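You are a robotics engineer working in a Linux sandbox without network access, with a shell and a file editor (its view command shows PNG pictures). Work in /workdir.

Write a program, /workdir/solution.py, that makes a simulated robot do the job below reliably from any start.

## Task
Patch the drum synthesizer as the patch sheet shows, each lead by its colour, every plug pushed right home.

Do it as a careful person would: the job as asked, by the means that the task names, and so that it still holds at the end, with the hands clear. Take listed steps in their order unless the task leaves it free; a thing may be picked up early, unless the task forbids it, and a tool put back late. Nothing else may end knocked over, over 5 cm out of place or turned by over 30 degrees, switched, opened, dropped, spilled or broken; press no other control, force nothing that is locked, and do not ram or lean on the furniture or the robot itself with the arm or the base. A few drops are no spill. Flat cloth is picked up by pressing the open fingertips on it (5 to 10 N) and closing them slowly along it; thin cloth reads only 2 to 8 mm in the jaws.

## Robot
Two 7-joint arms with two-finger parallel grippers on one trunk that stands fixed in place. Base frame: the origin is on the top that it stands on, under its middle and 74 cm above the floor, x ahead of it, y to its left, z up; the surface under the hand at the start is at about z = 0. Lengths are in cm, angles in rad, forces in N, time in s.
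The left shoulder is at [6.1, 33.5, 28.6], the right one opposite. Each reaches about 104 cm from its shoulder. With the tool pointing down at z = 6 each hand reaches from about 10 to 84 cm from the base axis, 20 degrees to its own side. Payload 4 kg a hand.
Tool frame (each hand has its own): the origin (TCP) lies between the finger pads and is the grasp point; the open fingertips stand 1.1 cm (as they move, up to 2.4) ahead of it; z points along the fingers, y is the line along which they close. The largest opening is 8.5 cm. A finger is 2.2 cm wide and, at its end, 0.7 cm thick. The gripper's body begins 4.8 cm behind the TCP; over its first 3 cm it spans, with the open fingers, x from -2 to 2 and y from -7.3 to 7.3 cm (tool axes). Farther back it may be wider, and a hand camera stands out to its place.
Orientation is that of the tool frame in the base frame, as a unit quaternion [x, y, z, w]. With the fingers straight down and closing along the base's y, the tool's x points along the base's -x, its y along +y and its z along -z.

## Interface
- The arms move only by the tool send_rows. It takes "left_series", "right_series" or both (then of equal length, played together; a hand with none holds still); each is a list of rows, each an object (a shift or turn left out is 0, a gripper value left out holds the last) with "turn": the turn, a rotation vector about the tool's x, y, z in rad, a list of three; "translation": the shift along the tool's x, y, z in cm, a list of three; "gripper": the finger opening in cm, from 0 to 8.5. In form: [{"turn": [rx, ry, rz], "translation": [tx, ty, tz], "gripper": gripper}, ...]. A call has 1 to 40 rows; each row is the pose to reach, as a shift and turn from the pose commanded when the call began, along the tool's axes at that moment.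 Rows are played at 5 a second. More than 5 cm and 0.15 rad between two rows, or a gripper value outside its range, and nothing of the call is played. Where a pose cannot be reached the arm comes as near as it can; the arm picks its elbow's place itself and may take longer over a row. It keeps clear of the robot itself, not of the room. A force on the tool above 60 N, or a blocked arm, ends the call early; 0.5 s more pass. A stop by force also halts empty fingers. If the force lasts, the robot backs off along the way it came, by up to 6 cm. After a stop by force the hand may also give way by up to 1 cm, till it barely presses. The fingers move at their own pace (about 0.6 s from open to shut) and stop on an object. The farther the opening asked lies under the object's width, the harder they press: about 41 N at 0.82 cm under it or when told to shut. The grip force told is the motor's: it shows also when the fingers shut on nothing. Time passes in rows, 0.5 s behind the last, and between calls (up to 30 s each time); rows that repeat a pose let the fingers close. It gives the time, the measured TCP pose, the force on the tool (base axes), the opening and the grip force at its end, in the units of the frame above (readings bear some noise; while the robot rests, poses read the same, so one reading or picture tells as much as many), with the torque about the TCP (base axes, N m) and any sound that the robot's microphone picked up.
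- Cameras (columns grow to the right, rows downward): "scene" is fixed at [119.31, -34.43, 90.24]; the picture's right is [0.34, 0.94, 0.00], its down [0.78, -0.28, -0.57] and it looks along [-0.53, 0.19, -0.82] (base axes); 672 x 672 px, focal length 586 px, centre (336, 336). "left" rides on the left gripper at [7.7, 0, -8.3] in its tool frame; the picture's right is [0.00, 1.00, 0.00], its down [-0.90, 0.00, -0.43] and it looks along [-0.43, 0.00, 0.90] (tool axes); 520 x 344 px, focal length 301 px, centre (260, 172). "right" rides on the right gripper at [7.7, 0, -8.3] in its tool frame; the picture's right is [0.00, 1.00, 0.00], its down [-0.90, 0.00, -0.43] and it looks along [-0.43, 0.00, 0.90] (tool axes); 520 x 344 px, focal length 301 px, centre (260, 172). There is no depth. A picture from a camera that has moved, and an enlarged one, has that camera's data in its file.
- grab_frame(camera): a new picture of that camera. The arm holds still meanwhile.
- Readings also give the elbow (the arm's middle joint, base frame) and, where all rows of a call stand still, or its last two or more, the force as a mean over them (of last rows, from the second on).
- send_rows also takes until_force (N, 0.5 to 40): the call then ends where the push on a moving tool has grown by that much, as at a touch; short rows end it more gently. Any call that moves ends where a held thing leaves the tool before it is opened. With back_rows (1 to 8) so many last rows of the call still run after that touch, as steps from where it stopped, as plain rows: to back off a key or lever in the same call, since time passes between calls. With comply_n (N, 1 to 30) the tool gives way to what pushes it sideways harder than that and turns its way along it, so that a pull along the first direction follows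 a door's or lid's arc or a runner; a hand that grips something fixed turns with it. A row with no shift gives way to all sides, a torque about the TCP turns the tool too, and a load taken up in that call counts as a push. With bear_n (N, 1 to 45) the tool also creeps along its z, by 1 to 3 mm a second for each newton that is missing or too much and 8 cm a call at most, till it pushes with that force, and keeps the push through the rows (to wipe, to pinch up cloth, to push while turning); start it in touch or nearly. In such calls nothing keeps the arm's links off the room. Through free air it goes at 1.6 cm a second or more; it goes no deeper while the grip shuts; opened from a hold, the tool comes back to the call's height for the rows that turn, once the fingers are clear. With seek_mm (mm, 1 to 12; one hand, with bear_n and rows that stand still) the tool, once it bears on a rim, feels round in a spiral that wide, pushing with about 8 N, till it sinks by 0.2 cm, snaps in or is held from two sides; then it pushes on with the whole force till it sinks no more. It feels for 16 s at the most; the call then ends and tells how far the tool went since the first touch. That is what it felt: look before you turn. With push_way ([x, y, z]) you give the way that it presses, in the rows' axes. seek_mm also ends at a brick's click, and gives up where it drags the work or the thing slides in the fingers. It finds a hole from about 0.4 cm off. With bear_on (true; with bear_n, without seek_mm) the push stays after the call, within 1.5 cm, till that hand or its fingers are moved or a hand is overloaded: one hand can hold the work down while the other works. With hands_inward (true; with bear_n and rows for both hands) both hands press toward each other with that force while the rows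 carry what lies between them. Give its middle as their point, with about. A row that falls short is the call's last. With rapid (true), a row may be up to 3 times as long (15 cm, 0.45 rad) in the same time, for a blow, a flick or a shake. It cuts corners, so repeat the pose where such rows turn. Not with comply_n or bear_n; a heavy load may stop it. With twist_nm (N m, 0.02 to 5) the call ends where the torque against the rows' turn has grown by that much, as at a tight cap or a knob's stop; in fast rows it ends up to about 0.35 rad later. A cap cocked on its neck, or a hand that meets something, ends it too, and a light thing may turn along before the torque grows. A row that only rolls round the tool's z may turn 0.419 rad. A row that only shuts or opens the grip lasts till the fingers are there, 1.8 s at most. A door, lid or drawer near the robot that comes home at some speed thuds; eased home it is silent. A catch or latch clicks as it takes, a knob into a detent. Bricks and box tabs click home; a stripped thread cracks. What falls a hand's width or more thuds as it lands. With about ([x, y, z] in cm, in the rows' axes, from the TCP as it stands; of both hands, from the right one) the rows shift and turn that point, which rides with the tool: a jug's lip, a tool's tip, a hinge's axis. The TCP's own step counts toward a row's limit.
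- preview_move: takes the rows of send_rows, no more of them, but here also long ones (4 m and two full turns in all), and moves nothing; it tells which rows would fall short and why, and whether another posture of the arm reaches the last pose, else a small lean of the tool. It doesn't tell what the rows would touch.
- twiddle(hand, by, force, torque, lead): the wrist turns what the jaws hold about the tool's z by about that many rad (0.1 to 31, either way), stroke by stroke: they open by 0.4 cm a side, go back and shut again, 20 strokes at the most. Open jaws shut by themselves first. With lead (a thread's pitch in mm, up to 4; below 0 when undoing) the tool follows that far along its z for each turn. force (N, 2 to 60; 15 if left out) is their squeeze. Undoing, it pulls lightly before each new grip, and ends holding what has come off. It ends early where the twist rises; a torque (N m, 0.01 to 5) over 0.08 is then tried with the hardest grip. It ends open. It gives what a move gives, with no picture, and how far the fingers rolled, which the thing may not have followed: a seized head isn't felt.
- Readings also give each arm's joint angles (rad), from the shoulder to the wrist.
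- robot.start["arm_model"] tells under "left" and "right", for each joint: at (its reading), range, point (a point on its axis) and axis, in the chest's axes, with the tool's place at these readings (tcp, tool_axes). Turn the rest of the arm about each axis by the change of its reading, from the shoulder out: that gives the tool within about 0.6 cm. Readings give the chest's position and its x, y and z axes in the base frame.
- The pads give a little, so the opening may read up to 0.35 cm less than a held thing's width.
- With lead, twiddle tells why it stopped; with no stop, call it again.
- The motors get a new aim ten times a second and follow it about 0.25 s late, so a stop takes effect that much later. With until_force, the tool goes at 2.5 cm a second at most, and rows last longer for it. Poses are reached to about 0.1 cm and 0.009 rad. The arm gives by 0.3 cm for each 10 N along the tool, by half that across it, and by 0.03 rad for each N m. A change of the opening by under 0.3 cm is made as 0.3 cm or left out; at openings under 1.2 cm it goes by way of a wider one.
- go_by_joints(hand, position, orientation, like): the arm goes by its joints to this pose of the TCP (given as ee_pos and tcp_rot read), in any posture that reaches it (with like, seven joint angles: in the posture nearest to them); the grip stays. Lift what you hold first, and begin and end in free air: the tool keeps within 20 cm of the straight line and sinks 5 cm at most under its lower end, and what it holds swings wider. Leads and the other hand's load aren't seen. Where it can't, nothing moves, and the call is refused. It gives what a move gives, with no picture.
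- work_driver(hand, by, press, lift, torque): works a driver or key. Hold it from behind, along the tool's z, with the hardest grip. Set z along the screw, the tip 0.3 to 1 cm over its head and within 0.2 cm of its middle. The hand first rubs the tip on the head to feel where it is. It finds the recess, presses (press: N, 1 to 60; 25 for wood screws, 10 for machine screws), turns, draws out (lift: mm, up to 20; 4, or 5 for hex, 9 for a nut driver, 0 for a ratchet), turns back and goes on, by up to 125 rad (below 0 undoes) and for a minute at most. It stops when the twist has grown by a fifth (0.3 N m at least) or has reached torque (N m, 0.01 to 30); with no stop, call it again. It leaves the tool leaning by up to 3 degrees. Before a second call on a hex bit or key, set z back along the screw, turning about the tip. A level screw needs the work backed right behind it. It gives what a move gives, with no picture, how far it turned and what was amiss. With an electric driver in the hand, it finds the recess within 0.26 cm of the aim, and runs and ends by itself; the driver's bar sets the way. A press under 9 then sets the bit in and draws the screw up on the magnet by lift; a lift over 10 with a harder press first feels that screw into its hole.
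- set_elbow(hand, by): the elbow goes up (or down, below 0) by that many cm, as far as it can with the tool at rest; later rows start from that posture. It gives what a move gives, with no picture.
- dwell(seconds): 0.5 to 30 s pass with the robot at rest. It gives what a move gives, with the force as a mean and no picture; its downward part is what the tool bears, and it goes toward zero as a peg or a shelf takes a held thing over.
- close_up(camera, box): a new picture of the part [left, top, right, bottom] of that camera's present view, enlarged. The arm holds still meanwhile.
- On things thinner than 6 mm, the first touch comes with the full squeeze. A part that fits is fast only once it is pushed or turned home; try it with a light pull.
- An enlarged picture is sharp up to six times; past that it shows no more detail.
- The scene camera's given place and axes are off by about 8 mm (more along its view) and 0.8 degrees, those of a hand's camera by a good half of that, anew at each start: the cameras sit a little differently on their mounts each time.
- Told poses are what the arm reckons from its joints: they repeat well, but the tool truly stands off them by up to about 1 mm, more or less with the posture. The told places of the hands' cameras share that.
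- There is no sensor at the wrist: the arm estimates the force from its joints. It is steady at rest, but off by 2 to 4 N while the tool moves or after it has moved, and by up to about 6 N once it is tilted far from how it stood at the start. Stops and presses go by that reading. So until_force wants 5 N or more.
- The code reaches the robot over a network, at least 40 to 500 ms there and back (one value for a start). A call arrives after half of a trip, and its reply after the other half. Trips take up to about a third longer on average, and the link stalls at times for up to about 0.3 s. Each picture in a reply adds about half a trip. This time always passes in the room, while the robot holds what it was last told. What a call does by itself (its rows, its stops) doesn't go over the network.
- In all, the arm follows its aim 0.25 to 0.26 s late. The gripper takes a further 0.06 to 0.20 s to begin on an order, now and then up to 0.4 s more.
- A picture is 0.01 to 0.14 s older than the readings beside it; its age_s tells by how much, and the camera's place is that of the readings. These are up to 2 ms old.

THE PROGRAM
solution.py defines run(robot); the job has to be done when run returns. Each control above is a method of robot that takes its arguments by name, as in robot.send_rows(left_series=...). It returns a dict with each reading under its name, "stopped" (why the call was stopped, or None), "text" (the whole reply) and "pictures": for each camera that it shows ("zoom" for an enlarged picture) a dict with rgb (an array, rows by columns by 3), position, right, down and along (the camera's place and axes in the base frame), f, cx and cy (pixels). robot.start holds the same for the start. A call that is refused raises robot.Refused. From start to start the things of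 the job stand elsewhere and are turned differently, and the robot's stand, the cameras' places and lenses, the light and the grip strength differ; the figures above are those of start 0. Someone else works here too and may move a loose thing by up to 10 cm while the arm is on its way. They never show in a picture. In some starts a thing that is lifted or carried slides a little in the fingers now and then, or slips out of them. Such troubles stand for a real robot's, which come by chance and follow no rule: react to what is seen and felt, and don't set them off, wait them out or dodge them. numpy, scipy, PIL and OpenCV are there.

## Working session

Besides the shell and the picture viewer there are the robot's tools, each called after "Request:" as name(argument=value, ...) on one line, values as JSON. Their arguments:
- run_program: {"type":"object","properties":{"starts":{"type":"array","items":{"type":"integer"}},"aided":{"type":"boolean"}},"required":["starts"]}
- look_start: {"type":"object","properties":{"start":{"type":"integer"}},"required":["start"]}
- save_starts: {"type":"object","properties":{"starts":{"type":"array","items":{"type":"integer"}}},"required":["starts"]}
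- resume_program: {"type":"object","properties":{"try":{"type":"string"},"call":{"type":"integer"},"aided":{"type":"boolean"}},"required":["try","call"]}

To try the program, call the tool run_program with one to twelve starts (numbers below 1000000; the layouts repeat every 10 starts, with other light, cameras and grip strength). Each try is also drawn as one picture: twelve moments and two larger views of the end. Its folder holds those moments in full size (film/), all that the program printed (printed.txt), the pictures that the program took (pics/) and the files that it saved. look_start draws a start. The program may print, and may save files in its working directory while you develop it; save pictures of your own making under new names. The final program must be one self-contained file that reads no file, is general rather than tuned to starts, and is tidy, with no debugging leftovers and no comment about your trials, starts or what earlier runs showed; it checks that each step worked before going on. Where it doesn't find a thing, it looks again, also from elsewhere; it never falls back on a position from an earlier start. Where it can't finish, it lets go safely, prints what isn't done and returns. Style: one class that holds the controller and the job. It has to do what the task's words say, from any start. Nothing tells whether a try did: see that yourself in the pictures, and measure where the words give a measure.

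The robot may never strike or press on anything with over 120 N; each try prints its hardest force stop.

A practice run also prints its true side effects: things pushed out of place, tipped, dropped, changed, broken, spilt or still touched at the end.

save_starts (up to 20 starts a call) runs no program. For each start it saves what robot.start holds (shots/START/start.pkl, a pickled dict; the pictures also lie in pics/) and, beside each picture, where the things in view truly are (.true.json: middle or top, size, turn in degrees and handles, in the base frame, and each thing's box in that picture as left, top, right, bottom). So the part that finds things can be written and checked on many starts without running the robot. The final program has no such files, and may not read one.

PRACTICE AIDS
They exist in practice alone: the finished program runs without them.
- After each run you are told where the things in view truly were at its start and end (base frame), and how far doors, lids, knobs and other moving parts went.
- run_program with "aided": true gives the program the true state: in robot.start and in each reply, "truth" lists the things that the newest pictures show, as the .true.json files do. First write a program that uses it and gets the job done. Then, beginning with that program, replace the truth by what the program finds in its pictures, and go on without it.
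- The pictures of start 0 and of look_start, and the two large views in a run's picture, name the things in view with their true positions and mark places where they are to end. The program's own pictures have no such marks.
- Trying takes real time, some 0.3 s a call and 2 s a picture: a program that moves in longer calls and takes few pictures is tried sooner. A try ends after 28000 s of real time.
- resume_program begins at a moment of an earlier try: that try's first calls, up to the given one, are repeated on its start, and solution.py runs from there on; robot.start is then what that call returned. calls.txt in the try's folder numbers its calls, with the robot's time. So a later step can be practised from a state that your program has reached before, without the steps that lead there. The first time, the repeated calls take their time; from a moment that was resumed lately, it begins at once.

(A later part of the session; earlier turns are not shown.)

```bash
cd /workdir && cat src/4_see.py
```

```text
    # ------------------------------------------------------------------ synthesizer, mat and sheet

    def picture(self, camera, around=None, span=0.):
        """A new picture; enlarged to show span cm about a point if one is given."""
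        if around is None:
            raw = self.robot.grab_frame(camera=camera)['pictures'][camera]
        else:
            whole = self.lens(camera)
            size = np.array(whole.rgb.shape[1::-1], float)
            half = size / 2 * np.clip(span * whole.f / length(around - whole.at) / size.min(), 1 / 6, 1)
            middle = np.clip(project(whole, around), half, size - half)
            box = np.concatenate([middle - half, middle + half])
            raw = self.robot.close_up(camera=camera, box=box.tolist())['pictures']['zoom']
        return self.make_view(camera, raw)

    def make_view(self, camera, raw):
        told = np.array(raw['position'], float), axes(raw['along'], np.array(raw['right'], float))
        view = SimpleNamespace(camera=camera, rgb=np.asarray(raw['rgb'], np.float32) / 255, told=told,
                               f=raw['f'], centre=np.array([raw['cx'], raw['cy']], float), tints={}, inks={})
        view.grey = np.log(view.rgb.mean(-1) + 0.04)
        return self.mounted(view, self.mount_error[camera])

    @staticmethod
    def mounted(view, error):
        """The view, moved by how its camera truly sits on its mount."""
        view.at = view.told[0] + view.told[1] @ error[:3]
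        view.axes = view.told[1] @ Rotation.from_rotvec(error[3:]).as_matrix()
        return view

    def lens(self, camera):
        """The geometry of a camera's whole view as it stands now."""
        view = SimpleNamespace(**vars(self.first_view[camera]))
        if camera in HANDS:
            (p, R), (offset, turned) = self.pose(camera), self.mount[camera]
            view.told = p + R @ offset, R @ turned
        return self.mounted(view, self.mount_error[camera])

    def on_synth(self, points):
        return self.synth[0] + np.asarray(points, float) @ self.synth[1].T

    def from_synth(self, points):
        return (points - self.synth[0]) @ self.synth[1]

    @staticmethod
    def match(view, template, scale, planes, size):
        """Where a template fits best on the given planes: likeness, middle, right and down."""
        best = (-1., None, None, None)
        grey = blur(view.grey, 0.4 * view.f / length(planes[0][0] - view.at) / scale)
        for middle, right, down in planes:
            flat = flatten(view, grey, middle, right, down, size, scale)
            likeness = np.nan_to_num(cv2.matchTemplate(flat, template, cv2.TM_CCOEFF_NORMED))
            value, place = peak(np.where(likeness < 0.999, likeness, 0))
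            shift = (place - (np.array(likeness.shape[::-1]) - 1) / 2) / scale
            if value > best[0]:
                best = value, middle + shift[0] * right + shift[1] * down, right, down
        return best

    def find_synth(self, view, middle, yaws, size, scale):
        """Look for the panel, with its dark band, rings and labels."""
        x, y = np.meshgrid(np.arange(-15.95, 16, 0.1), np.arange(7.75, -7.8, -0.1))
        panel = np.where((abs(x) < 15.7) & (abs(y - 2.6) < 2.3), 0.14, 0.27)
        for jack in JACKS:
            r = np.hypot(x - jack[0], y - jack[1])
            panel = np.where(r < 0.4, 0.08, np.where(r < 0.92, 0.48, panel))
            panel += 0.28 * ((abs(x - jack[0]) < 1.3) & (abs(y - jack[1] + 1.9) < 0.35))
        panel = cv2.resize(panel.astype(np.float32), None, fx=scale / 10, fy=scale / 10, interpolation=cv2.INTER_AREA)
        planes = [(middle, heading(yaw), heading(yaw - np.pi / 2)) for yaw in yaws]
        likeness, middle, right, _ = self.match(view, blur(np.log(panel + 0.04), 0.5), scale, planes, size)
        return likeness, (middle, axes(UP, right))

    def find_rings(self, view):
        """The jacks that show clearly, each with its pixel."""
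        scale, right, down = 14, self.synth[1][:, 0], -self.synth[1][:, 1]
        r = np.hypot(*np.mgrid[-17:18, -17:18]) / scale
        ring, rim = ramp(r, 0.6, 0.7) * ramp(r, 0.96, 0.86), ramp(r, 0.9, 1.0) * ramp(r, 1.22, 1.12)
        kernel = (ring / ring.sum() - rim / rim.sum()).astype(np.float32)
        found = {}
        for index, jack in enumerate(self.on_synth(JACKS)):
            if in_view(view, jack, 1.5 * view.f / length(jack - view.at)):
                flat = flatten(view, view.grey, jack, right, down, (4.5, 4.5), scale)
                answer = cv2.matchTemplate(flat, kernel, cv2.TM_CCORR)
                value, place = peak(answer)
                shift = (place - (len(answer) - 1) / 2) / scale
                if value > 0.22:
                    found[index] = project(view, jack + shift[0] * right + shift[1] * down)
        return found

    def adjust(self, sightings):
        """Fit the synthesizer's pose and the cameras' mounts to the rings seen; give the scatter in cm."""
        cameras = sorted({view.camera for view, _ in sightings})

        def misfit(x):
            self.synth = x[:3], turn(UP, x[3])
            jacks, out = self.on_synth(JACKS), [[(x[2] - MAT - HEIGHT) / 0.1]]
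            for camera, error in zip(cameras, x[4:].reshape(-1, 6)):
                self.mount_error[camera] = error
                out.append(error / np.repeat([0.4, 0.5 * DEG], 3) / (2 if camera == 'scene' else 1))
            for view, rings in sightings:
                seen = jacks[list(rings)]
                off = project(self.mounted(view, self.mount_error[view.camera]), seen) - list(rings.values())
                out.append((off * length(seen - view.at)[:, None] / view.f).ravel() / 0.08)
            return np.concatenate(out)

        start = [*self.synth[0], self.yaw(self.synth), *np.ravel([self.mount_error[c] for c in cameras])]
        best = least_squares(misfit, start, loss='soft_l1', x_scale='jac').x
        return 0.08 * np.median(abs(misfit(best)[1 + 6 * len(cameras):]))

    @staticmethod
    def yaw(pose):
        return bearing(pose[1][:, 0])

    def find_mat(self, view):
        """Fit the outline of the dark mat that the synthesizer stands on."""
        t = np.linspace(-0.47, 0.47, 16)[:, None]
        normals = np.repeat([[1., 0, 0], [-1, 0, 0], [0, 1, 0], [0, -1, 0]], len(t), 0)
        edge = (normals / 2 + np.tile(t, (4, 1)) * normals[:, [1, 0, 2]]) * [*MAT_SIZE, 0]
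        grey, top = blur(view.grey, 0.7), self.synth[0][2] - HEIGHT

        def score(x):
            R, middle = turn(UP, x[:, 2]), np.column_stack([x[:, :2], np.full(len(x), top)])
            shade = lambda out: sample(grey, project(view, middle[:, None] + (edge + out * normals) @ R.mT))
            return sum(np.clip(shade(d) - shade(-d), -0.3, 0.4).mean(1) for d in (0.3, 1., 2.5))

        x, _ = maximise(score, [*self.on_synth([15, 0, 0])[:2], self.yaw(self.synth)], [5, 5, 0.06], self.rng)
        self.mat = np.array([*x[:2], top]), turn(UP, x[2])

    def find_sheet(self, view):
        """Look for the sheet's diagram near the synthesizer; give the colour of each of its marks."""
        x, y = np.meshgrid(np.arange(-20.75, 20.8, 0.1), np.arange(27.15, 9.2, -0.1))
        paper = np.where((abs(x) < 19.75) & (abs(y - 18.2) < 8.05), 0.33, 0.8)
        for mark in MARKS:
            r = np.hypot(x - mark[0], y - mark[1])
            paper = np.where((r > 0.8) & (r < 1.05), 0.8, paper)
            paper += 0.17 * ((abs(x - mark[0]) < 2.2) & (abs(abs(y - 18) - 6.15) < 0.45) & (abs(y - mark[1]) < 4))
        middle, yaw, lean = self.on_synth([3, 31, 9]), self.yaw(self.synth), SHEET_LEAN
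        for scale, size, steps, leans in ((1.5, (90, 60), (8 * DEG, 6.), [0]), (3, (50, 26), (2 * DEG, 1.5), [-1, 0, 1])):
            template = cv2.resize(paper.astype(np.float32), None, fx=scale / 10, fy=scale / 10,
                                  interpolation=cv2.INTER_AREA)
            planes = [(middle + b * steps[1] * unit(middle - view.at), heading(yaw + a * steps[0]),
                       heading(yaw + a * steps[0] - np.pi / 2, lean + c * 3 * DEG - np.pi / 2))
                      for a, b, c in zip(*grid(range(-4, 5), range(-3, 4), leans))]
            likeness, middle, right, down = self.match(view, blur(np.log(template + 0.04), 0.5), scale, planes, size)
            yaw = bearing(right)
        marks = middle + MARKS[:, :1] * right - (MARKS[:, 1:] - 18.2) * down
        if likeness < 0.6 or not in_view(view, marks).all():
            return None
        foot = at_height(view, project(view, middle + 18.2 * down), 0.)
        self.sheet = foot, axes(UP, right)
        spots = marks[:, None] + 0.3 * np.array([right, -right, down, -down, 0 * right])
        hsv = cv2.cvtColor(np.median(sample(view.rgb, project(view, spots)), 1)[None], cv2.COLOR_RGB2HSV)[0]
        return [None if v < 0.4 * hsv[:, 2].max() else 'white' if s < 0.35 else
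                min(HUES, key=lambda colour: abs((h - HUES[colour] + 180) % 360 - 180)) for h, s, v in hsv]

    # ------------------------------------------------------------------ plugs in pictures

    @staticmethod
    def tint(view, colour):
        """How much each pixel looks like the colour; for white, only differences count."""
        if colour not in view.tints:
            rgb = blur(view.rgb, 0.7)
            hue, saturation, value = np.moveaxis(cv2.cvtColor(rgb, cv2.COLOR_RGB2HSV), -1, 0)
            if colour == 'white':
                tint = 2 * np.log(rgb.min(-1) + 0.04) - ramp(saturation, 0.2, 0.5)
            else:
                off = abs((hue - HUES[colour] + 180) % 360 - 180)
                tint = ramp(off, 40, 22) if colour in ('green', 'blue') else ramp(off, 15, 9)
                low = {'orange': 0.6, 'yellow': 0.48, 'red': 0.45}.get(colour, 0.3)
                tint = tint * ramp(saturation, low, low + 0.18) * ramp(value, 0.08, 0.18)
            view.tints[colour] = tint.astype(np.float32)
        return view.tints[colour]

    @staticmethod
    def contrast(view, image, outline, shoulder, axis, steps):
        """Inside less outside, at each step across each point of the outlines of plugs."""
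        ray = unit(shoulder - 1.6 * axis - view.at)
        side, ahead = unit(np.cross(axis, ray)), unit(axis - ray * dot(axis, ray))
        bulge = np.cross(side, axis)
        bulge *= np.sign(dot(bulge, ahead))
        s, r, b, out, on = np.vstack([outline, outline * [1, -1, 1, -1, 1]]).T[..., None]
        points = shoulder[:, None] - s * axis[:, None] + r * side[:, None] + b * bulge[:, None]
        pixels = project(view, points)
        across = 10 * (project(view, points + 0.1 * (out * side[:, None] + on * ahead[:, None])) - pixels)
        differences = [sample(image, pixels - step * across) - sample(image, pixels + step * across) for step in steps]
        return np.hstack(differences * in_view(view, points)[None])

    def plug_score(self, view, colour, shoulder, axis, steps=(0.15, 0.3)):
        """How well, from 0 to 1, plugs at these shoulders and axes match a patch of the colour."""
        return np.clip(self.contrast(view, self.tint(view, colour), BODY_OUTLINE, shoulder, axis, steps), -0.3, 1).mean(1)

    def edge_score(self, view, colour, shoulder, axis, steps):
        """How well their outlines lie on edges; this is exact, but only tells near the right place."""
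        if colour not in view.inks:
            weights = [0, 0, 1] if colour == 'white' else np.cos((HUES[colour] - np.array([0, 120, 240])) * DEG)
            view.inks[colour] = blur(view.rgb @ np.float32(weights), 0.6)
        body = self.contrast(view, view.inks[colour], BODY_OUTLINE, shoulder, axis, steps)
        pin = abs(self.contrast(view, view.grey, PIN_OUTLINE, shoulder, axis, steps))
        return 0.75 * (body / (abs(body) + 0.1)).mean(1) + 0.25 * (pin / (pin + 0.2)).mean(1)

    def support(self, points):
        """The height of what lies under these points: panel, mat or table."""
        at, on_mat = self.from_synth(points), (points - self.mat[0]) @ self.mat[1]
        panel = (abs(at[..., 0]) < END) & (at[..., 1] > FRONT) & (at[..., 1] < BACK)
        return np.where(panel, self.synth[0][2], self.mat[0][2] * np.all(abs(on_mat[..., :2]) < MAT_SIZE / 2, -1))

    def spot_plugs(self, view, colour):
        """The loose plugs of a colour that one picture shows, taken to lie level, the clearest first."""
        height, width = view.grey.shape
        scale = view.f / length(at_height(view, [width / 2, height / 2], 1.) - view.at)
        tint = self.tint(view, colour)
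        blob = blur(tint, 0.35 * scale) - blur(tint, 1.2 * scale)
        reach = 2 * int(0.6 * scale) + 1
        rows, cols = np.nonzero((blob >= cv2.dilate(blob, np.ones((reach, reach)))) & (blob > 0.2))
        pixels = np.column_stack([cols, rows])[np.argsort(-blob[rows, cols])] + 0.5
        middles = at_height(view, pixels, LYING)
        for level in (self.mat[0][2], self.synth[0][2]):
            raised = at_height(view, pixels, level + LYING)
            middles = np.where(self.support(raised)[:, None] >= level, raised, middles)
        found = []
        yaw, back, aside = grid(np.arange(0, 360, 12) * DEG, np.linspace(0.4, 2.9, 6), (-0.2, 0, 0.2))
        for middle in middles[self.may_hold_plug(view, middles, colour)][:25]:
            shoulders = middle + back[:, None] * heading(yaw) + aside[:, None] * heading(yaw + np.pi / 2)
            k = self.plug_score(view, colour, shoulders, heading(yaw), (0.3,)).argmax()
            level = lambda x: (np.column_stack([x[:, :2], np.full(len(x), middle[2])]), heading(x[:, 2]))
            x, score = maximise(lambda x: self.plug_score(view, colour, *level(x)),
                                [*shoulders[k, :2], yaw[k]], [0.2, 0.2, 0.1], self.rng, 4, 100)
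            found.append(make_plug(colour, level(x[None])[0][0], heading(x[2]), score))
        plugs = []
        for plug in sorted(found, key=lambda plug: -plug.score):
            if plug.score > 0.4 and all(length(behind(plug, 1.6) - behind(other, 1.6)) > 1.2 for other in plugs):
                plugs.append(plug)
        return plugs

    def fit_plug(self, views, plug):
        """The place and direction of a plug that fit several pictures, from its outline in the first."""
        def score(x, measure, steps):
            shoulder, axis = x[:, :3], heading(x[:, 3], x[:, 4])
            lowest = shoulder[:, 2] + np.minimum(PIN * axis[:, 2] + 0.4, np.minimum(-BARREL * axis[:, 2], 0)) - LYING
            gap = lowest - self.support(shoulder - axis)
            likeness = np.mean([measure(view, plug.colour, shoulder, axis, steps) for view in views], 0)
            return likeness - 0.1 * abs(x[:, 4]) - 0.15 * abs(np.clip(gap, -2, 0.4))

        ray = unit(plug.shoulder - views[0].at)
        depth, slant = grid(np.arange(-8, 7, 0.3), np.arange(-60, 61, 12) * DEG)
        axis = turn(unit(np.cross(ray, plug.axis)), slant) @ plug.axis
        x = np.column_stack([plug.shoulder + depth[:, None] * ray, bearing(axis), np.arcsin(axis[:, 2])])
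        x = x[score(x, self.plug_score, (0.15, 0.3)).argmax()]
        spread = np.array([0.2, 0.2, 0.3, 0.06, 0.12])
        x, value = maximise(lambda x: score(x, self.plug_score, (0.2, 0.3)), x, spread, self.rng, 5, 200)
        x, _ = maximise(lambda x: score(x, self.edge_score, (0.06, 0.12, 0.2)), x, spread * 0.7, self.rng, 9, 200)
        return make_plug(plug.colour, x[:3], heading(x[3], x[4]), value)

    def covered(self, views, plug):
        """Whether another lead lies on the plug or where the fingers have to go."""
        s, aside = grid(np.arange(0.5, 3.8, 0.15), np.arange(-1.8, 1.9, 0.15))
        points = behind(plug, s[:, None]) + aside[:, None] * unit(np.cross(UP, plug.axis))
        for colour in set(self.patch) - {plug.colour}:
            tints = np.array([sample(self.tint(view, colour), project(view, points)[None])[0] for view in views])
            if colour == 'white':
                tints = tints - np.percentile(tints, 80, axis=1, keepdims=True) - 0.3
            if (tints > 0.6).mean(1).min() > 0.02:
                return True
        return False

    def fit_held(self, view, expected):
        """The plug between the fingers, in the tool frame."""
        def unpack(x):
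            axis = np.stack([np.sin(x[:, 0]), 0 * x[:, 0], np.cos(x[:, 0])], -1)
            return pinch + x[:, 1:2] * axis + x[:, 2:3] * np.cross([0, 1, 0], axis) + x[:, 3:] * [0, 1, 0], axis

        def score(x, steps):
            shoulder, axis = unpack(x)
            doubt = np.hypot(np.hypot((x[:, 0] - slant) / 0.15, x[:, 2] / 0.2), np.hypot(x[:, 3] / 0.3, 1))
            return self.edge_score(view, expected.colour, p + shoulder @ R.T, axis @ R.T, steps) - 0.015 * doubt

        (p, R), slant, pinch = self.pose(), self.slant(expected), behind(expected, self.grip_place(expected))
        x = np.column_stack(grid(slant + np.arange(-36, 37, 6) * DEG, np.arange(-1, 4.4, 0.12), (-0.4, 0, 0.4), [0]))
        x = x[score(x, (0.08, 0.16)).argmax()]
        x, value = maximise(lambda x: score(x, (0.03, 0.06, 0.12)), x, [0.1, 0.2, 0.25, 0.05], self.rng, 12, 250)
        shoulder, axis = unpack(x[None])
        return make_plug(expected.colour, shoulder[0], axis[0], value)

    @staticmethod
    def slant(held):
        """The angle from the fingers to the held plug, towards the camera's side."""
        return np.arctan2(held.axis[0], held.axis[2])

    @staticmethod
    def grip_place(held):
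        """How far behind its shoulder the held plug comes out from between the pads."""
        x, _, z = held.axis
        return max((held.shoulder[2] - TIP) / max(z, 1e-3) if z > 0 else -9,
                   (np.sign(x) * held.shoulder[0] - PAD) / max(abs(x), 1e-3))

    def may_hold_plug(self, view, points, colour):
        """False far from the work, on the sheet, and where a seated plug of this colour shows."""
        at = self.from_synth(points)
        good = (abs(at[:, 0]) < 65) & (at[:, 1] > -30) & (at[:, 1] < 55)
        way = points[:, None] + np.linspace(0, 50, 101)[:, None] * unit(view.at - points)[:, None]
        good &= self.sheet_distance(way).min(1) > 0.3
        for jack in self.seated.intersection(self.patch.get(colour, ())):
            good &= length(way - self.on_synth(JACKS[jack]) - 1.8 * UP).min(1) > 1.8
        return good

    def sheet_distance(self, points):
        at = (points - self.sheet[0]) @ self.sheet[1]
        sin, cos = np.sin(SHEET_LEAN), np.cos(SHEET_LEAN)
        block = box_distance(at, [-SHEET_SIZE[0] / 2, 0, -5], [SHEET_SIZE[0] / 2, 17, SHEET_SIZE[1] * cos])
        return np.maximum(block, at[..., 2] * sin - at[..., 1] * cos)
```

```bash
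cd /workdir && cat src/5_job.py; cat dbg.py dbg_opts.py build.sh show.sh
```

```text
    # ------------------------------------------------------------------ looking about

    def viewpoint(self, target, like, distance=22., across=None):
        """Plan to see a target from above with the tool turned much like this; from two sides of a line if given."""
        yaw, tilt, roll, far = grid(bearing(like[:, 0]) + np.arange(0, 360, 20) * DEG, np.arange(-15, 76, 15) * DEG,
                                    np.array([-25, 0, 25]) * DEG, distance + np.array([0, 5, 11]))
        R = turn(heading(yaw), roll) @ tool(yaw, tilt)
        sight = R @ SIGHT
        p = target - far[:, None] * sight - R @ self.mount[self.hand][0]
        cost = 0.7 * (3 - (like * R).sum((1, 2))) + 2.5 * (1 + sight[:, 2]) + 0.06 * (far - distance)
        places = [p]
        if across is not None:
            aside = unit(np.cross(sight, across))
            aside *= np.where(dot(aside, p - self.pose()[0]) > 0, 0.2, -0.2) * far[:, None]
            places = [p - aside, p + aside]
        for place in places:
            tips = place + TIP * R[:, :, 2]
            cost[(tips[:, 2] < 7) | (box_distance(self.from_synth(tips), *LOOPS) < 0)] = np.inf
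            left = np.flatnonzero(np.isfinite(cost))
            cost[left[self.hand_room(place[left], R[left], AJAR) < 3]] = np.inf
        return self.choose(cost, R, *places)

    def facing(self, yaw, tilt):
        """Tool axes turned by yaw from the way that the synthesizer faces."""
        return tool(self.yaw(self.synth) - np.pi / 2 + yaw, tilt)

    def survey(self):
        """Find the synthesizer, its mat and the sheet, and read which jacks each lead joins."""
        for swing in (0, 0.6, -0.6):
            for self.hand in HANDS[::-1]:
                self.rest(swing)
            view = self.picture('scene')
            _, (middle, R) = self.find_synth(view, np.array([60, 0, MAT + HEIGHT]), np.arange(0, 360, 4) * DEG, (170, 170), 2)
            close = self.picture('scene', middle, 45)
            likeness, self.synth = self.find_synth(close, middle, bearing(R[:, 0]) + np.arange(-4, 4.1, 0.5) * DEG, (38, 22), 5)
            if likeness < 0.5:
                continue
            self.sightings = [(close, self.find_rings(close))]
            self.find_mat(view)
            marks = self.find_sheet(view) or ()
            patch = {colour: [k for k, mark in enumerate(marks) if mark == colour] for colour in set(marks) - {None}}
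            if patch and all(len(jacks) == 2 for jacks in patch.values()):
                self.patch = self.patch or patch
                self.hand = min(HANDS, key=lambda hand: length(self.arms[hand].shoulder - self.synth[0]))
                self.calibrate()
                self.find_mat(self.mounted(view, self.mount_error['scene']))
                self.find_sheet(view)
                return
        raise Setback('the synthesizer or its sheet was not found')

    def calibrate(self):
        """See the jacks from several sides, to learn just where they are and how the hand camera sits."""
        good = 0
        for yaw, tilt in ((-60, 45), (60, 45), (90, 0), (0, 15), (-90, 0), (0, 50), (180, 30)):
            plan = self.viewpoint(self.synth[0], self.facing(yaw * DEG, tilt * DEG), 27.)
            if not plan:
                continue
            self.travel(plan)
            view, known = self.picture(self.hand), self.synth
            yaws = self.yaw(known) + np.arange(-3, 3.1, 0.5) * DEG
            likeness, found = self.find_synth(view, known[0], yaws, (38, 22), 5)
            self.synth = found if likeness > 0.35 else known
            rings = self.find_rings(view)
            self.synth = known
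            if len(rings) >= 3:
                self.sightings.append((view, rings))
                good += 1
                if self.adjust([sighting for sighting in self.sightings if sighting[1]]) < 0.08 and good >= 4:
                    return
        raise Setback('the jacks could not be measured')

    def spot_all(self):
        """Note the loose plugs that the scene camera shows."""
        view = self.picture('scene')
        for colour, jacks in self.patch.items():
            count = len(set(jacks) - self.seated)
            self.loose[colour] = self.spot_plugs(view, colour)[:count + 3] if count else []

    def confirm(self, colour):
        """Keep those of the noted plugs of a colour that an enlarged picture bears out."""
        found, views = [], []
        for guess in self.loose[colour]:
            if not any(in_view(view, guess.shoulder, 120) for view in views):
                views.append(self.picture('scene', guess.shoulder, 36))
                found += [plug for plug in self.spot_plugs(views[-1], colour) if plug.score > 0.55
                          and all(length(plug.shoulder - other.shoulder) > 1.2 for other in found)]
        count = len(set(self.patch[colour]) - self.seated)
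        self.loose[colour] = sorted(found, key=lambda plug: -plug.score)[:count + 1]
        return sorted(self.loose[colour][:count], key=lambda plug: self.to_synth(plug.shoulder)) + self.loose[colour][count:]

    def to_synth(self, points):
        return box_distance(self.from_synth(points), *SYNTH_PARTS[0])

    def guesses(self, colour):
        """Where loose plugs of a colour seem to be; looks ever further."""
        for clear_view in (False, True):
            if clear_view:
                self.rest()
            self.spot_all()
            yield from self.confirm(colour)
        for x, y in ((0, -8), (-28, 0), (0, 8), (30, 0), (-30, 20), (45, -5)):
            plan = self.viewpoint(self.on_synth([x, y, -3]), self.facing(0, 15 * DEG), 34.)
            if plan:
                self.travel(plan)
                yield from [plug for plug in self.spot_plugs(self.picture(self.hand), colour)[:2] if plug.score > 0.5]

    def examine(self, guess, like):
        """Look closely at a plug from two sides; give it, and the pictures."""
        plan = self.viewpoint(behind(guess, 1), like, across=guess.axis)
        self.travel(plan)
        views = [self.picture(self.hand)]
        self.move(plan.places[1], opening=AJAR)
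        views.append(self.picture(self.hand))
        for pair in (views, views[::-1]):
            plugs = [self.fit_plug(pair, plug) for plug in self.spot_plugs(pair[0], guess.colour)[:3]]
            plugs = [plug for plug in plugs if plug.score > 0.5]
            if plugs:
                return max(plugs, key=lambda plug: plug.score - 0.08 * min(length(plug.shoulder - guess.shoulder), 5)), views
        return None, views

    # ------------------------------------------------------------------ picking up

    def neighbours(self, plug):
        """The other loose plugs, as rods."""
        return [(behind(other, -PIN), behind(other, BARREL), RADIUS) for colour, plugs in self.loose.items()
                for other in plugs[:len(set(self.patch[colour]) - self.seated)]
                if colour != plug.colour or length(other.shoulder - plug.shoulder) > 1.5]

    def grasp(self, plug):
        """Plan to take a plug by its barrel, if possible with the fingers tilted towards its tip."""
        tilt, skew, roll, back = grid(np.array([0, 18, 24, 30, 37, 44, 51, 57]) * DEG, np.arange(-60, 61, 12) * DEG,
                                      np.array([-60, -35, -16, -8, 0, 8, 16, 35, 60]) * DEG, (0, 1))
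        yaw, pitch = bearing(plug.axis) + skew + np.pi * back, np.arcsin(plug.axis[2]) * (1 - 2 * back)
        R = turn(heading(yaw, pitch), roll) @ tool(yaw, tilt + pitch)
        opening = AJAR + 2.2 * abs(np.tan(skew)) + 2 * RADIUS * (1 / np.cos(skew) - 1)
        pinch = np.array([-PAD, 0, TIP]) + np.minimum(LYING / np.maximum(np.sin(tilt), 0.1), 1.4)[:, None] * [1, 0, 0]
        pinch[tilt == 0] = PAD, 0, TIP - LYING
        depth = (pinch[:, 0] + PAD) * np.sin(tilt) + (TIP - pinch[:, 2]) * np.cos(tilt)
        place, half = np.where(back, BARREL - 0.6, GRIP_AT)[:, None], np.where(tilt > 0, 0.6, PAD)[:, None]
        p = behind(plug, place + half * (1 - 2 * back[:, None])) + half * heading(yaw, pitch) - apply(R, pinch)
        points, radii = self.hull(p, R, opening)
        floor = self.support(behind(plug, 1.6))
        lift = np.maximum(floor - 0.02 - (points[..., 2] - radii).min(1), 0)
        p, points, depth = p + lift[:, None] * UP, points + lift[:, None, None] * UP, depth - lift
        cost = (0.3 * ((tilt - 31 * DEG) / (15 * DEG)) ** 2 + (skew / (30 * DEG)) ** 2 + (roll / (25 * DEG)) ** 2
                + ((LYING - depth) / 0.3) ** 2 + 7 * back)
        left = np.flatnonzero(depth > 0.2)
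        gap = (self.room(points[left]) - radii).min(1)
        crowd = (rod_distance(points[left, :12], self.neighbours(plug))).min(1)
        cost[depth <= 0.2] = np.inf
        cost[left] += np.where(gap < 0.25, np.inf, 0.6 * ramp(gap, 1, 0.25) + 3 * ramp(crowd, 0.3, -0.3))
        plan = self.choose(cost, R, p + 6 * UP, p, p + 13 * UP)
        if plan:
            k = plan.index
            axis = np.array([np.cos(tilt[k]), 0, np.sin(tilt[k])]) * (1 - 2 * back[k])
            plan.opening = opening[k]
            plan.held = make_plug(plug.colour, pinch[k] - lift[k] * plan.R[2] * [1, 0, 1] + place[k] * axis, axis)
        return plan

    def find_loose(self, colour):
        """A loose plug of the colour that can be taken, the plan to take it, and pictures of it."""
        for guess in self.guesses(colour):
            plan = self.grasp(guess)
            plug, views = self.examine(guess, plan.R if plan else self.facing(0, 30 * DEG))
            plan = plug and self.grasp(plug)
            if plan and self.setbacks[colour] < 2 and self.covered(views, plug):
                raise Setback('another lead lies in the way')
            if plan:
                return plug, plan, views
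        raise Setback('no plug was found within reach')

    def pick(self, colour):
        plug, plan, views = self.find_loose(colour)
        self.travel(plan)
        self.grip(plan.opening)
        view = self.picture(self.hand)
        if self.plug_score(view, colour, plug.shoulder[None], plug.axis[None], (0.2, 0.3))[0] < 0.3:
            raise Setback('the plug has moved')
        self.move(plan.places[1] + 2.5 * UP, until_force=12)
        if self.slide(plan.places[1], step=0.4, until_force=7) and self.pose()[0][2] > plan.places[1][2] + 0.45:
            raise Setback('something is under the fingers')
        self.grip(0)
        if not 1.1 < self.opening() < 1.6:
            self.grip(plan.opening)
            raise Setback('the fingers did not close on the barrel')
        self.held = plan.held
        self.move(plan.places[2])
        self.look_in_hand()

    def look_in_hand(self):
        p, R = self.pose()
        self.held = self.fit_held(self.picture(self.hand, p + R @ [0.5, 0, TIP], 10), self.held)

    def lay_down(self):
        """Put the held plug down where there is room to take it better."""
        x, y, yaw = grid(np.arange(-32, 41, 4), (-14.5, -9, -3, 3), np.arange(-60, 61, 30) * DEG)
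        place = self.on_synth(np.column_stack([x, y, 0 * x - HEIGHT]))
        place[:, 2] = self.support(place)
        slant = self.slant(self.held)
        R = tool(bearing(place - self.synth[0]) + yaw + np.pi * (slant < 0), np.clip(np.pi / 2 - abs(slant), -0.3, 0.9))
        p = place - R @ behind(self.held, GRIP_AT)
        points, radii = self.hull(p, R, AJAR)
        ends = p[:, None] + np.array([behind(self.held, -PIN), behind(self.held, BARREL)]) @ R.swapaxes(1, 2)
        p[:, 2] += place[:, 2] + np.maximum(0.2 - (points[..., 2] - radii).min(1), 0.7 - ends[..., 2].min(1))
        leads = [(tip, tip + 4 * (rear - tip), radius) for tip, rear, radius in self.neighbours(self.held)]
        cost = yaw ** 2 + 0.03 * length(place - self.pose()[0]) + 4 * ramp(rod_distance(place, leads), 6, 2)
        cost[(self.to_synth(place) < 6.5) | (self.hand_room(p, R, AJAR) < 1)] = np.inf
        if self.anchor is not None:
            cost[length(place - self.anchor) > CABLE - 14] = np.inf
        plan = self.choose(cost, R, p + 13 * UP, p)
        self.travel(plan)
        self.slide(plan.places[1], until_force=7)
        self.let_go()

    def let_go(self):
        self.held = None
        self.grip(AJAR)
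        self.rise(10, step=1.5)

    # ------------------------------------------------------------------ plugging in

    def stand_up(self):
        """Swing the plug in the fingers till it points nearly along them, its tail on the synthesizer's edge."""
        place = self.grip_place(self.held)
        pinch, tail, edge = behind(self.held, place), min(3., BARREL + RELIEF - 0.3 - place), -PAD - 0.2
        slant = np.arcsin(min((pinch[0] - edge) / tail, 0.85))
        last = pinch[2] - tail * np.cos(slant)
        axis = np.array([np.sin(0.85 * slant), 0, np.cos(0.85 * slant)])
        expected = make_plug(self.held.colour, pinch + place * axis, axis)
        x, tilt = grid(np.arange(-14, 14.1, 1.), np.arange(17, 36, 3) * DEG)
        R, corner = self.facing(0 * x, tilt), self.on_synth(np.column_stack([x, 0 * x + FRONT, 0 * x]))
        first, end = corner - R @ [edge, 0, TIP + 0.7], corner - R @ [edge, 0, last]
        gap = self.hand_room(end + 0.8 * R[:, :, 0], R, self.opening())
        cost = 3 * tilt + 0.02 * length(corner - self.pose()[0]) + 0.3 * ramp(abs(x), 10, 14)
        cost += ramp(rod_distance(corner, [(a, a + UP, 0) for a in self.on_synth(JACKS[list(self.seated)])]), 7, 4.5)
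        cost[(gap < 0.7) | ((end + R @ behind(expected, -PIN))[:, 2] < self.mat[0][2] + 0.45)] = np.inf
        plan = self.choose(cost, R, first + 11 * UP, first, end)
        self.travel(plan)
        self.move(plan.places[1], until_force=12)
        self.slide(plan.places[2], step=0.35, until_force=30)
        self.held = expected
        self.slide(self.aim[self.hand][0] + plan.R @ [0.8, 0, -0.5], step=0.5)
        self.move(plan.places[0] + 4 * UP)
        self.look_in_hand()

    def upright(self, jack, held, height):
        """Plan to bring a plug straight down into a jack, from this height of its tip."""
        R = tool(np.arange(0, 360, 15) * DEG, -self.slant(held))
        home = self.on_synth(JACKS[jack]) - R @ held.shoulder
        points, radii = self.hull(home, R, AJAR)
        gap = (self.room(points[:, 6:]) - radii[6:]).min(1)
        return self.choose(np.where(gap < 0, np.inf, ramp(gap, 1.2, 0)), R, home + (PIN + height) * UP, home)

    def tip_height(self):
        p, R = self.pose()
        return (p + R @ behind(self.held, -PIN))[2] - self.synth[0][2]

    def insert(self, jack):
        plan = self.upright(jack, self.held, 11)
        self.travel(plan)
        self.move(plan.places[1] + (PIN + 2.5) * UP, until_force=10)
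        self.look_in_hand()
        R = tool(bearing(plan.R[:, 0]), -self.slant(self.held))
        entered = self.lower_into(jack, R)
        if not entered and 0.2 < abs(self.tip_height()) < 1.2:
            # The camera gives the line on which the tip lies; the touch tells where on that line.
            line = behind(self.held, -PIN) - self.mount[self.hand][0]
            self.held.shoulder = self.held.shoulder - line * self.tip_height() / (R @ line)[2]
            entered = self.lower_into(jack, R)
        if not entered:
            self.rows([self.aim[self.hand]] * 2, bear_n=15, seek_mm=7, push_way=(-UP @ R).tolist())
            if self.tip_height() > -0.8:
                raise Setback('the plug did not find its jack')
        if not self.push_home():
            raise Setback('the plug did not snap home')
        self.seated.add(jack)
        self.let_go()

    def lower_into(self, jack, R):
        """Lower the held plug gently at its jack; tell whether the pin went in."""
        home = self.on_synth(JACKS[jack]) - R @ self.held.shoulder
        self.slide(home + (PIN + 1.1) * UP, R, step=1, until_force=10)
        self.slide(home + (PIN - 1.5) * UP, step=0.25, until_force=6)
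        return self.tip_height() < -0.7

    def push_home(self):
        for force in (28, 40):
            if self.heard('snap'):
                break
            self.slide(self.aim[self.hand][0] - (self.tip_height() + PIN + 0.3 + force / 25) * UP, step=0.3, until_force=force)
        return self.heard('snap')

    # ------------------------------------------------------------------ the job

    def patch_plug(self, colour):
        """Bring one loose plug of the colour into one of its jacks."""
        free = [jack for jack in self.patch[colour] if jack not in self.seated]
        mate = self.seated.intersection(self.patch[colour])
        self.anchor = None
        self.pick(colour)
        origin = self.pose()[0]
        self.anchor = self.on_synth(JACKS[mate.pop()]) + 5 * UP if mate else None
        if self.held.axis[0] < 0 or not 0.8 < self.grip_place(self.held) < 2.2:
            return self.lay_down()
        self.stand_up()
        self.insert(min(free, key=lambda jack: length(self.on_synth(JACKS[jack]) - origin)))

    def recover(self):
        """Get the hand free and empty."""
        try:
            self.slide(self.aim[self.hand][0] + max(0., 24 - self.pose()[0][2]) * UP, step=1.5)
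            if self.held:
                self.lay_down()
        except Setback:
            self.held = None
            self.grip(AJAR)

    def next_colour(self):
        def rank(colour):
            nearest = min((self.to_synth(plug.shoulder) for plug in self.loose[colour][:2]), default=50)
            return self.setbacks[colour], -len(self.seated.intersection(self.patch[colour])), nearest

        return min((colour for colour, jacks in self.patch.items()
                    if not self.seated.issuperset(jacks) and self.setbacks[colour] < 8), key=rank, default=None)

    def run(self):
        for self.hand in HANDS:
            self.slide(self.aim[self.hand][0] + 10 * UP, opening=AJAR)
        self.survey()
        self.spot_all()
        while colour := self.next_colour():
            count = len(self.seated)
            try:
                self.patch_plug(colour)
            except Setback as setback:
                print(f'{colour} lead: {setback}')
                self.recover()
            self.setbacks[colour] += len(self.seated) == count
        self.anchor = None
        self.rest()


def run(robot):
    Patcher(robot).run()
# development tail: logs to log.txt in the run folder, compares with truth when aided
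import pickle as _pk, traceback as _tb, time as _time
np.set_printoptions(precision=2, suppress=True, linewidth=200)
_LOG=open('log.txt','w'); _DATA=[]; _N=[0]
def _log(P,*a): print('%4d %5.0f'%(_N[0],P.readings.get('time_s',0)),*a,file=_LOG,flush=True)
def print(*a,file=None,flush=False,_p=print):
    if file is None: _p('          >>',*a,file=_LOG,flush=True)
    _p(*a,file=file,flush=flush)
def _true(P,colour,near,axis):
    T=[t for t in P.readings.get('truth') or [] if t['name']==colour+' jack plug']
    if not T: return None
    t=min(T,key=lambda t:length(np.array(t['centre'])-(near-0.8*axis)))
    a=max([heading((t['yaw']+s)*DEG,(t['tilt']-90)*DEG) for s in(-90,90)],key=lambda a:a@axis)
    return make_plug(colour,np.array(t['centre'])+0.8*a,a)
def _desc(P,p): return '%s@%.0f,%.0f s%.2f'%(P.from_synth(p.shoulder).round(1),(bearing(p.axis)-P.yaw(P.synth))/DEG%360,np.arcsin(p.axis[2])/DEG,p.score)
def _slim(v): return dict(camera=v.camera,rgb=(v.rgb*255).round().astype(np.uint8),at=v.at,axes=v.axes,f=v.f,centre=v.centre)
def _wrap(name,after=None,before=None):
    f=getattr(Patcher,name)
    def g(P,*a,**k):
        if before: before(P,*a,**k)
        r=f(P,*a,**k)
        if after: after(P,r,*a,**k)
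        return r
    setattr(Patcher,name,g)
def _cmd(P,r,control,aim,**k):
    if r or P.readings.get('heard') or 'seek_mm' in k:
        _log(P,'   stop' if r else '   heard',str(P.readings['stopped'])[-150:][:110] if 'until_force' not in k else 'touch %s'%k['until_force'],P.readings.get('heard') or '','tip %.2f'%P.tip_height() if P.held else '',P.from_synth(P.pose()[0]).round(1) if P.synth else '','w%.2f'%P.opening())
_wrap('command',_cmd)
def _exam(P,r,guess,like):
    p,views=r
    if not p: _log(P,'examine: none; guess',_desc(P,guess)); _DATA.append(('lying',guess,None,_true(P,guess.colour,guess.shoulder,guess.axis),[_slim(v) for v in views],(P.synth,P.mat,P.sheet))); return
    t=_true(P,p.colour,p.shoulder,p.axis)
    _log(P,'examine',_desc(P,p),'guess off %.1f'%length(p.shoulder-guess.shoulder),'' if not t else 'ERR %s yaw %.0f pitch %.0f'%(p.shoulder-t.shoulder,((bearing(p.axis)-bearing(t.axis))/DEG+180)%360-180,(np.arcsin(p.axis[2])-np.arcsin(t.axis[2]))/DEG))
    _DATA.append(('lying',guess,p,t,[_slim(v) for v in views],(P.synth,P.mat,P.sheet)))
_wrap('examine',_exam)
def _fl(P,r,*a):
    p,plan,_=r; f=plan.R[:,0]; _log(P,'grasp %s cost %.1f tilt %.0f skew %.0f roll %.0f open %.1f'%(P.hand,plan.cost,np.arcsin(f[2])/DEG,((bearing(f)-bearing(p.axis))/DEG+180)%360-180,np.arcsin(plan.R[2,1])/DEG,plan.opening),'q',plan.q.round(1))
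_wrap('find_loose',_fl)
def _held(P,h,view,exp):
    p,R=P.pose(); t=_true(P,h.colour,p+R@h.shoulder,R@h.axis); tt=None
    if t:
        b=P.slant(h)+np.arange(-40,40,0.25)*DEG; A=np.column_stack([np.sin(b),0*b,np.cos(b)]); a=A[(abs(np.arccos(-A@R[2])-np.arccos(-t.axis[2]))+0.02*abs(b-P.slant(h))).argmin()]
        tt=make_plug(t.colour,(t.shoulder-0.8*t.axis-p)@R+0.8*a,a)
    d=lambda h:'b%.0f s%.2f B%s'%(P.slant(h)/DEG,P.grip_place(h),behind(h,P.grip_place(h))[[0,2]])
    _log(P,'  held',d(h),'y%.2f sc%.2f w%.2f'%(h.shoulder[1],h.score,P.opening()),'| exp',d(exp),'' if not t else '| true %s TIPERR %s'%(d(tt),behind(h,-PIN)-behind(tt,-PIN)))
    _DATA.append(('held',exp,h,tt,_slim(view),(p,R)))
_wrap('fit_held',_held)
_wrap('adjust',lambda P,r,s:_log(P,'adjust %.3f'%r,[len(x[1]) for x in s],P.synth[0],'%.2f'%(P.yaw(P.synth)/DEG),{c:np.r_[e[:3],e[3:]/DEG] for c,e in P.mount_error.items() if e.any()}))
_wrap('confirm',lambda P,r,c:_log(P,'confirm',[_desc(P,p) for p in r]))
_wrap('route',lambda P,r,g:len(r)>1 and _log(P,'   route vias',len(r)-1))
def _pp(P,c):
    _pk.dump(_DATA,open('data.pkl','wb'))
    if len(P.seated)>=_LIMIT or P.readings['time_s']>_TMAX: raise KeyboardInterrupt
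    _log(P,'=====',c,sorted(P.seated))
_wrap('patch_plug',before=_pp)
_wrap('insert',before=lambda P,j:_log(P,'insert',j))
for _n in('lay_down','recover','stand_up'): _wrap(_n,before=lambda P,*a,_n=_n:_log(P,_n))
_LIMIT,_TMAX=99,2500
exec(open('/workdir/dbg_opts.py').read())
class _Count:
    def __init__(s,r): s._r=r
    def __getattr__(s,n):
        f=getattr(s._r,n)
        if n in('start','Refused'): return f
        def g(**k): _N[0]+=1; return f(**k)
        return g
def run(robot):
    P=Patcher(_Count(robot))
    try: P.run()
    except KeyboardInterrupt: pass
    except Exception: _LOG.write(_tb.format_exc()); print('CRASH')
    _log(P,'END',len(P.seated),P.setbacks,'cpu %.0f'%_time.process_time()); _pk.dump(_DATA,open('data.pkl','wb'))
_LIMIT,_TMAX=99,560
#!/bin/sh
cd /workdir; cat src/[0-9]*.py > solution.py
if [ "$1" = dev ]; then printf '\n\nimport sys; sys.path.insert(0,"/workdir")\nexec(open("/workdir/dbg.py").read())\n' >> solution.py; fi
#!/bin/sh
grep -v "adjust\|route\|stand_up\|recover" /workdir/runs/$1/log.txt | sed -e 's/ 2\.43\]/]/g; s/  */ /g; s/stopped in row [0-9]* ([a-z]* hand): //; s/; the commanded pose is now.*  *tip/ tip/; s/; the commanded pose is now the measured one//; s/it sank and bears again, or is held from two sides/SANK/; s/| exp [^|]*//; s/ q \[.*//; s/\[ /[/g; s/ \]/]/g' | cut -d' ' -f3- | cut -c1-${2:-150}
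```

```bash
cd /workdir && ls runs | tail -20 && ls runs/016_start0 runs/016_start0/film && ./show.sh 016_start0 140 | head -90
```

```text
009_start11
010_start1
011_start1
012_start1
013_start1
014_start0
014_start1
014_start2
014_start3
014_start4
014_start5
014_start6
014_start7
014_start8
014_start9
015_start0
016_start0
016_start1
016_start4
016_start5
runs/016_start0:
calls.txt
data.pkl
film
film.png
log.txt
pics
printed.txt
solution.py

runs/016_start0/film:
00_0s.png
01_23s.png
02_54s.png
03_81s.png
04_120s.png
05_152s.png
06_218s.png
07_254s.png
08_340s.png
09_416s.png
10_522s.png
11_566s.png
39 ===== yellow []
39 confirm ['[21.4 -12. -4.9]@269,0 s1.00', '[25.7 -12. -4.9]@270,0 s1.00']
49 examine [21.5 -11.8 -4.8]@270,1 s0.96 guess off 0.3 ERR [0.06 -0.03 0.03] yaw -1 pitch 1
49 grasp right cost 1.5 tilt 25 skew 24 roll 0 open 3.5
65 held b63 s1.41 B[-0.11] y-0.00 sc0.59 w1.33 | true b65 s1.65 B[-0.28] TIPERR [-0.11 0.08 0.03]
81 held b28 s1.49 B[-0.29] y0.06 sc0.62 w1.33 | true b28 s1.65 B[-0.4] TIPERR [0. 0.09 -0.13]
81 insert 12
90 held b28 s1.49 B[-0.27] y-0.05 sc0.49 w1.33 | true b29 s1.69 B[-0.42] TIPERR [0.01 -0.07 -0.16]
95 stop touch 6 tip -0.07 [3.3 -3.3 6.4] w1.33
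100 stop SANK tip -1.96 [3.5 -3.3 4.5] w1.33
103 heard touch 28 snap tip -2.93 [3.5 -3.3 3.5] w1.33
107 ===== yellow [12]
107 confirm ['[9.4 10.1 0.7]@131,0 s0.64', '[5.8 -1.7 0.7]@274,0 s0.58']
123 examine [11. 10. 0.7]@21,0 s0.57 guess off 1.7 ERR [-15.76 -2.89 0.66] yaw 21 pitch 90
123 grasp right cost 3.4 tilt 37 skew -18 roll 8 open 3.5
yellow lead: the fingers did not close on the barrel
152 ===== red [12]
152 confirm ['[-24.4 -4.5 -6.]@269,0 s1.00', '[-28.7 -4.4 -6.]@269,0 s1.00']
165 examine [-24.1 -4.6 -6.]@270,-1 s1.00 guess off 0.3 ERR [0.03 -0.1 -0.03] yaw 0 pitch -1
165 grasp right cost 0.3 tilt 29 skew 12 roll 0 open 2.9
179 held b62 s1.19 B[0.18] y-0.00 sc0.65 w1.33 | true b61 s1.33 B[0.16] TIPERR [-0.09 0.04 -0.08]
197 held b29 s1.22 B[0.1] y0.02 sc0.63 w1.33 | true b39 s1.51 B[-0.12] TIPERR [-0.59 0.12 0.19]
197 insert 0
206 held b39 s1.30 B[0.01] y-0.00 sc0.50 w1.33 | true b40 s1.45 B[-0.11] TIPERR [-0.02 0.01 -0.08]
211 stop touch 6 tip -0.05 [-12.1 2.5 6.2] w1.33
218 stop SANK tip -1.79 [-11.9 2.3 4.4] w1.33
221 heard touch 28 snap tip -2.91 [-11.9 2.2 3.2] w1.33
225 ===== red [0, 12]
225 confirm ['[-30.6 -5.1 -6.]@240,0 s1.00', '[-13.6 16.9 -4.9]@127,0 s0.57']
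237 examine [-30.2 -5.2 -6.]@240,0 s1.00 guess off 0.4 ERR [0.07 -0.1 -0.01] yaw -1 pitch 0
red lead: another lead lies in the way
240 ===== orange [0, 12]
240 confirm ['[-28.6 14.3 -6.]@281,0 s1.00', '[-32.7 13.5 -6.]@281,0 s1.00']
250 examine [-28.3 14. -6.]@280,1 s0.99 guess off 0.4 ERR [0.01 -0.07 0.03] yaw -1 pitch 1
250 grasp right cost 0.1 tilt 31 skew 0 roll 0 open 2.4
264 held b60 s1.26 B[0.21] y-0.01 sc0.66 w1.33 | true b59 s1.58 B[0.04] TIPERR [-0.08 0.05 -0.22]
281 held b40 s1.31 B[0.13] y0.10 sc0.64 w1.33 | true b43 s1.53 B[-0.1] TIPERR [-0.07 0.15 -0.02]
281 insert 4
292 held b43 s1.31 B[0.16] y-0.02 sc0.53 w1.33 | true b43 s1.45 B[-0.01] TIPERR [0.07 0.05 -0.1]
298 stop touch 6 tip -1.06 [3.3 2.4 5.1] w1.33
301 heard touch 28 snap tip -2.94 [3.4 2.3 3.2] w1.33
305 ===== orange [0, 4, 12]
305 confirm ['[-24.1 2.6 -6.]@180,0 s0.95', '[-19.5 2.8 -6.]@4,0 s0.60']
319 examine [-24.5 2.1 -4.6]@165,-36 s0.89 guess off 1.5 ERR [0.66 -0.23 0.12] yaw 52 pitch -0
319 grasp right cost 0.1 tilt -6 skew 0 roll 0 open 2.4
333 held b60 s1.21 B[0.42] y0.00 sc0.61 w1.45 | true b60 s1.72 B[-0.33] TIPERR [0.33 0.03 -0.27]
352 held b22 s1.64 B[-0.31] y0.04 sc0.59 w1.36 | true b23 s1.77 B[-0.39] TIPERR [-0.01 0.08 -0.1]
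352 insert 14
360 held b23 s1.70 B[-0.34] y-0.00 sc0.52 w1.36 | true b23 s1.73 B[-0.41] TIPERR [0.06 -0.02 -0.04]
366 stop touch 6 tip -1.11 [10.7 -3.8 5.7] w1.36
370 heard touch 28 snap tip -2.96 [10.7 -3.9 3.8] w1.33
374 ===== green [0, 4, 12, 14]
374 confirm ['[31.5 -12. -4.9]@269,0 s1.00', '[35.8 -12. -4.9]@270,0 s1.00']
385 examine [31.5 -11.8 -4.8]@270,2 s0.99 guess off 0.3 
385 grasp right cost 0.3 tilt 26 skew 0 roll -0 open 2.4
399 held b63 s1.46 B[0.05] y-0.01 sc0.55 w1.33 
416 held b39 s1.49 B[-0.05] y0.03 sc0.53 w1.33 
416 insert 15
426 held b43 s1.52 B[-0.04] y-0.05 sc0.45 w1.33 
431 stop touch 6 tip -0.01 [15.1 -3.3 6.3] w1.33
437 stop SANK tip -2.18 [15.1 -3.2 4.1] w1.33
440 heard touch 28 snap tip -2.98 [15.1 -3.2 3.2] w1.33
444 ===== green [0, 4, 12, 14, 15]
444 confirm ['[12.9 19.1 -6.]@119,0 s0.68', '[22.5 0.4 -4.9]@103,0 s0.61']
457 examine: none; guess [12.9 19.1 -6.]@119,0 s0.68
463 examine [22.4 -4. -4.]@302,-26 s0.94 guess off 4.5 
463 grasp right cost 0.6 tilt 3 skew 4 roll 7 open 2.4
482 held b59 s1.19 B[0.52] y-0.00 sc0.45 w1.45 
497 held b42 s1.37 B[0.15] y0.05 sc0.55 w1.33 
497 insert 5
508 held b43 s1.46 B[0.13] y-0.03 sc0.44 w1.33 
514 stop touch 6 tip -1.12 [7.2 2.4 5.2] w1.33
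517 heard touch 28 snap tip -2.99 [7.1 2.4 3.3] w1.33
521 ===== white [0, 4, 5, 12, 14, 15]
521 confirm ['[-35.7 -8.5 -6.]@228,0 s1.00', '[-39.2 -6.7 -6.]@229,0 s1.00', '[28.8 13.2 -4.9]@6,0 s0.91']
533 examine [-35.3 -8.6 -6.]@229,-2 s1.00 guess off 0.4 ERR [0.02 -0.15 -0.03] yaw 0 pitch -2
533 grasp right cost 0.3 tilt 28 skew -12 roll 0 open 2.9
548 held b105 s0.21 B[1.1 2.74] y0.05 sc0.44 w1.36 | true b65 s1.52 B[0.02] TIPERR [0.09 0.13 -2.44]
548 lay_down
562 stop touch 7 tip -3.19 [8.7 -14.9 -0.2] w1.33
566 END 6 {'red': 1, 'orange': 0, 'yellow': 1, 'green': 0, 'blue': 0, 'white': 1} cpu 25
```

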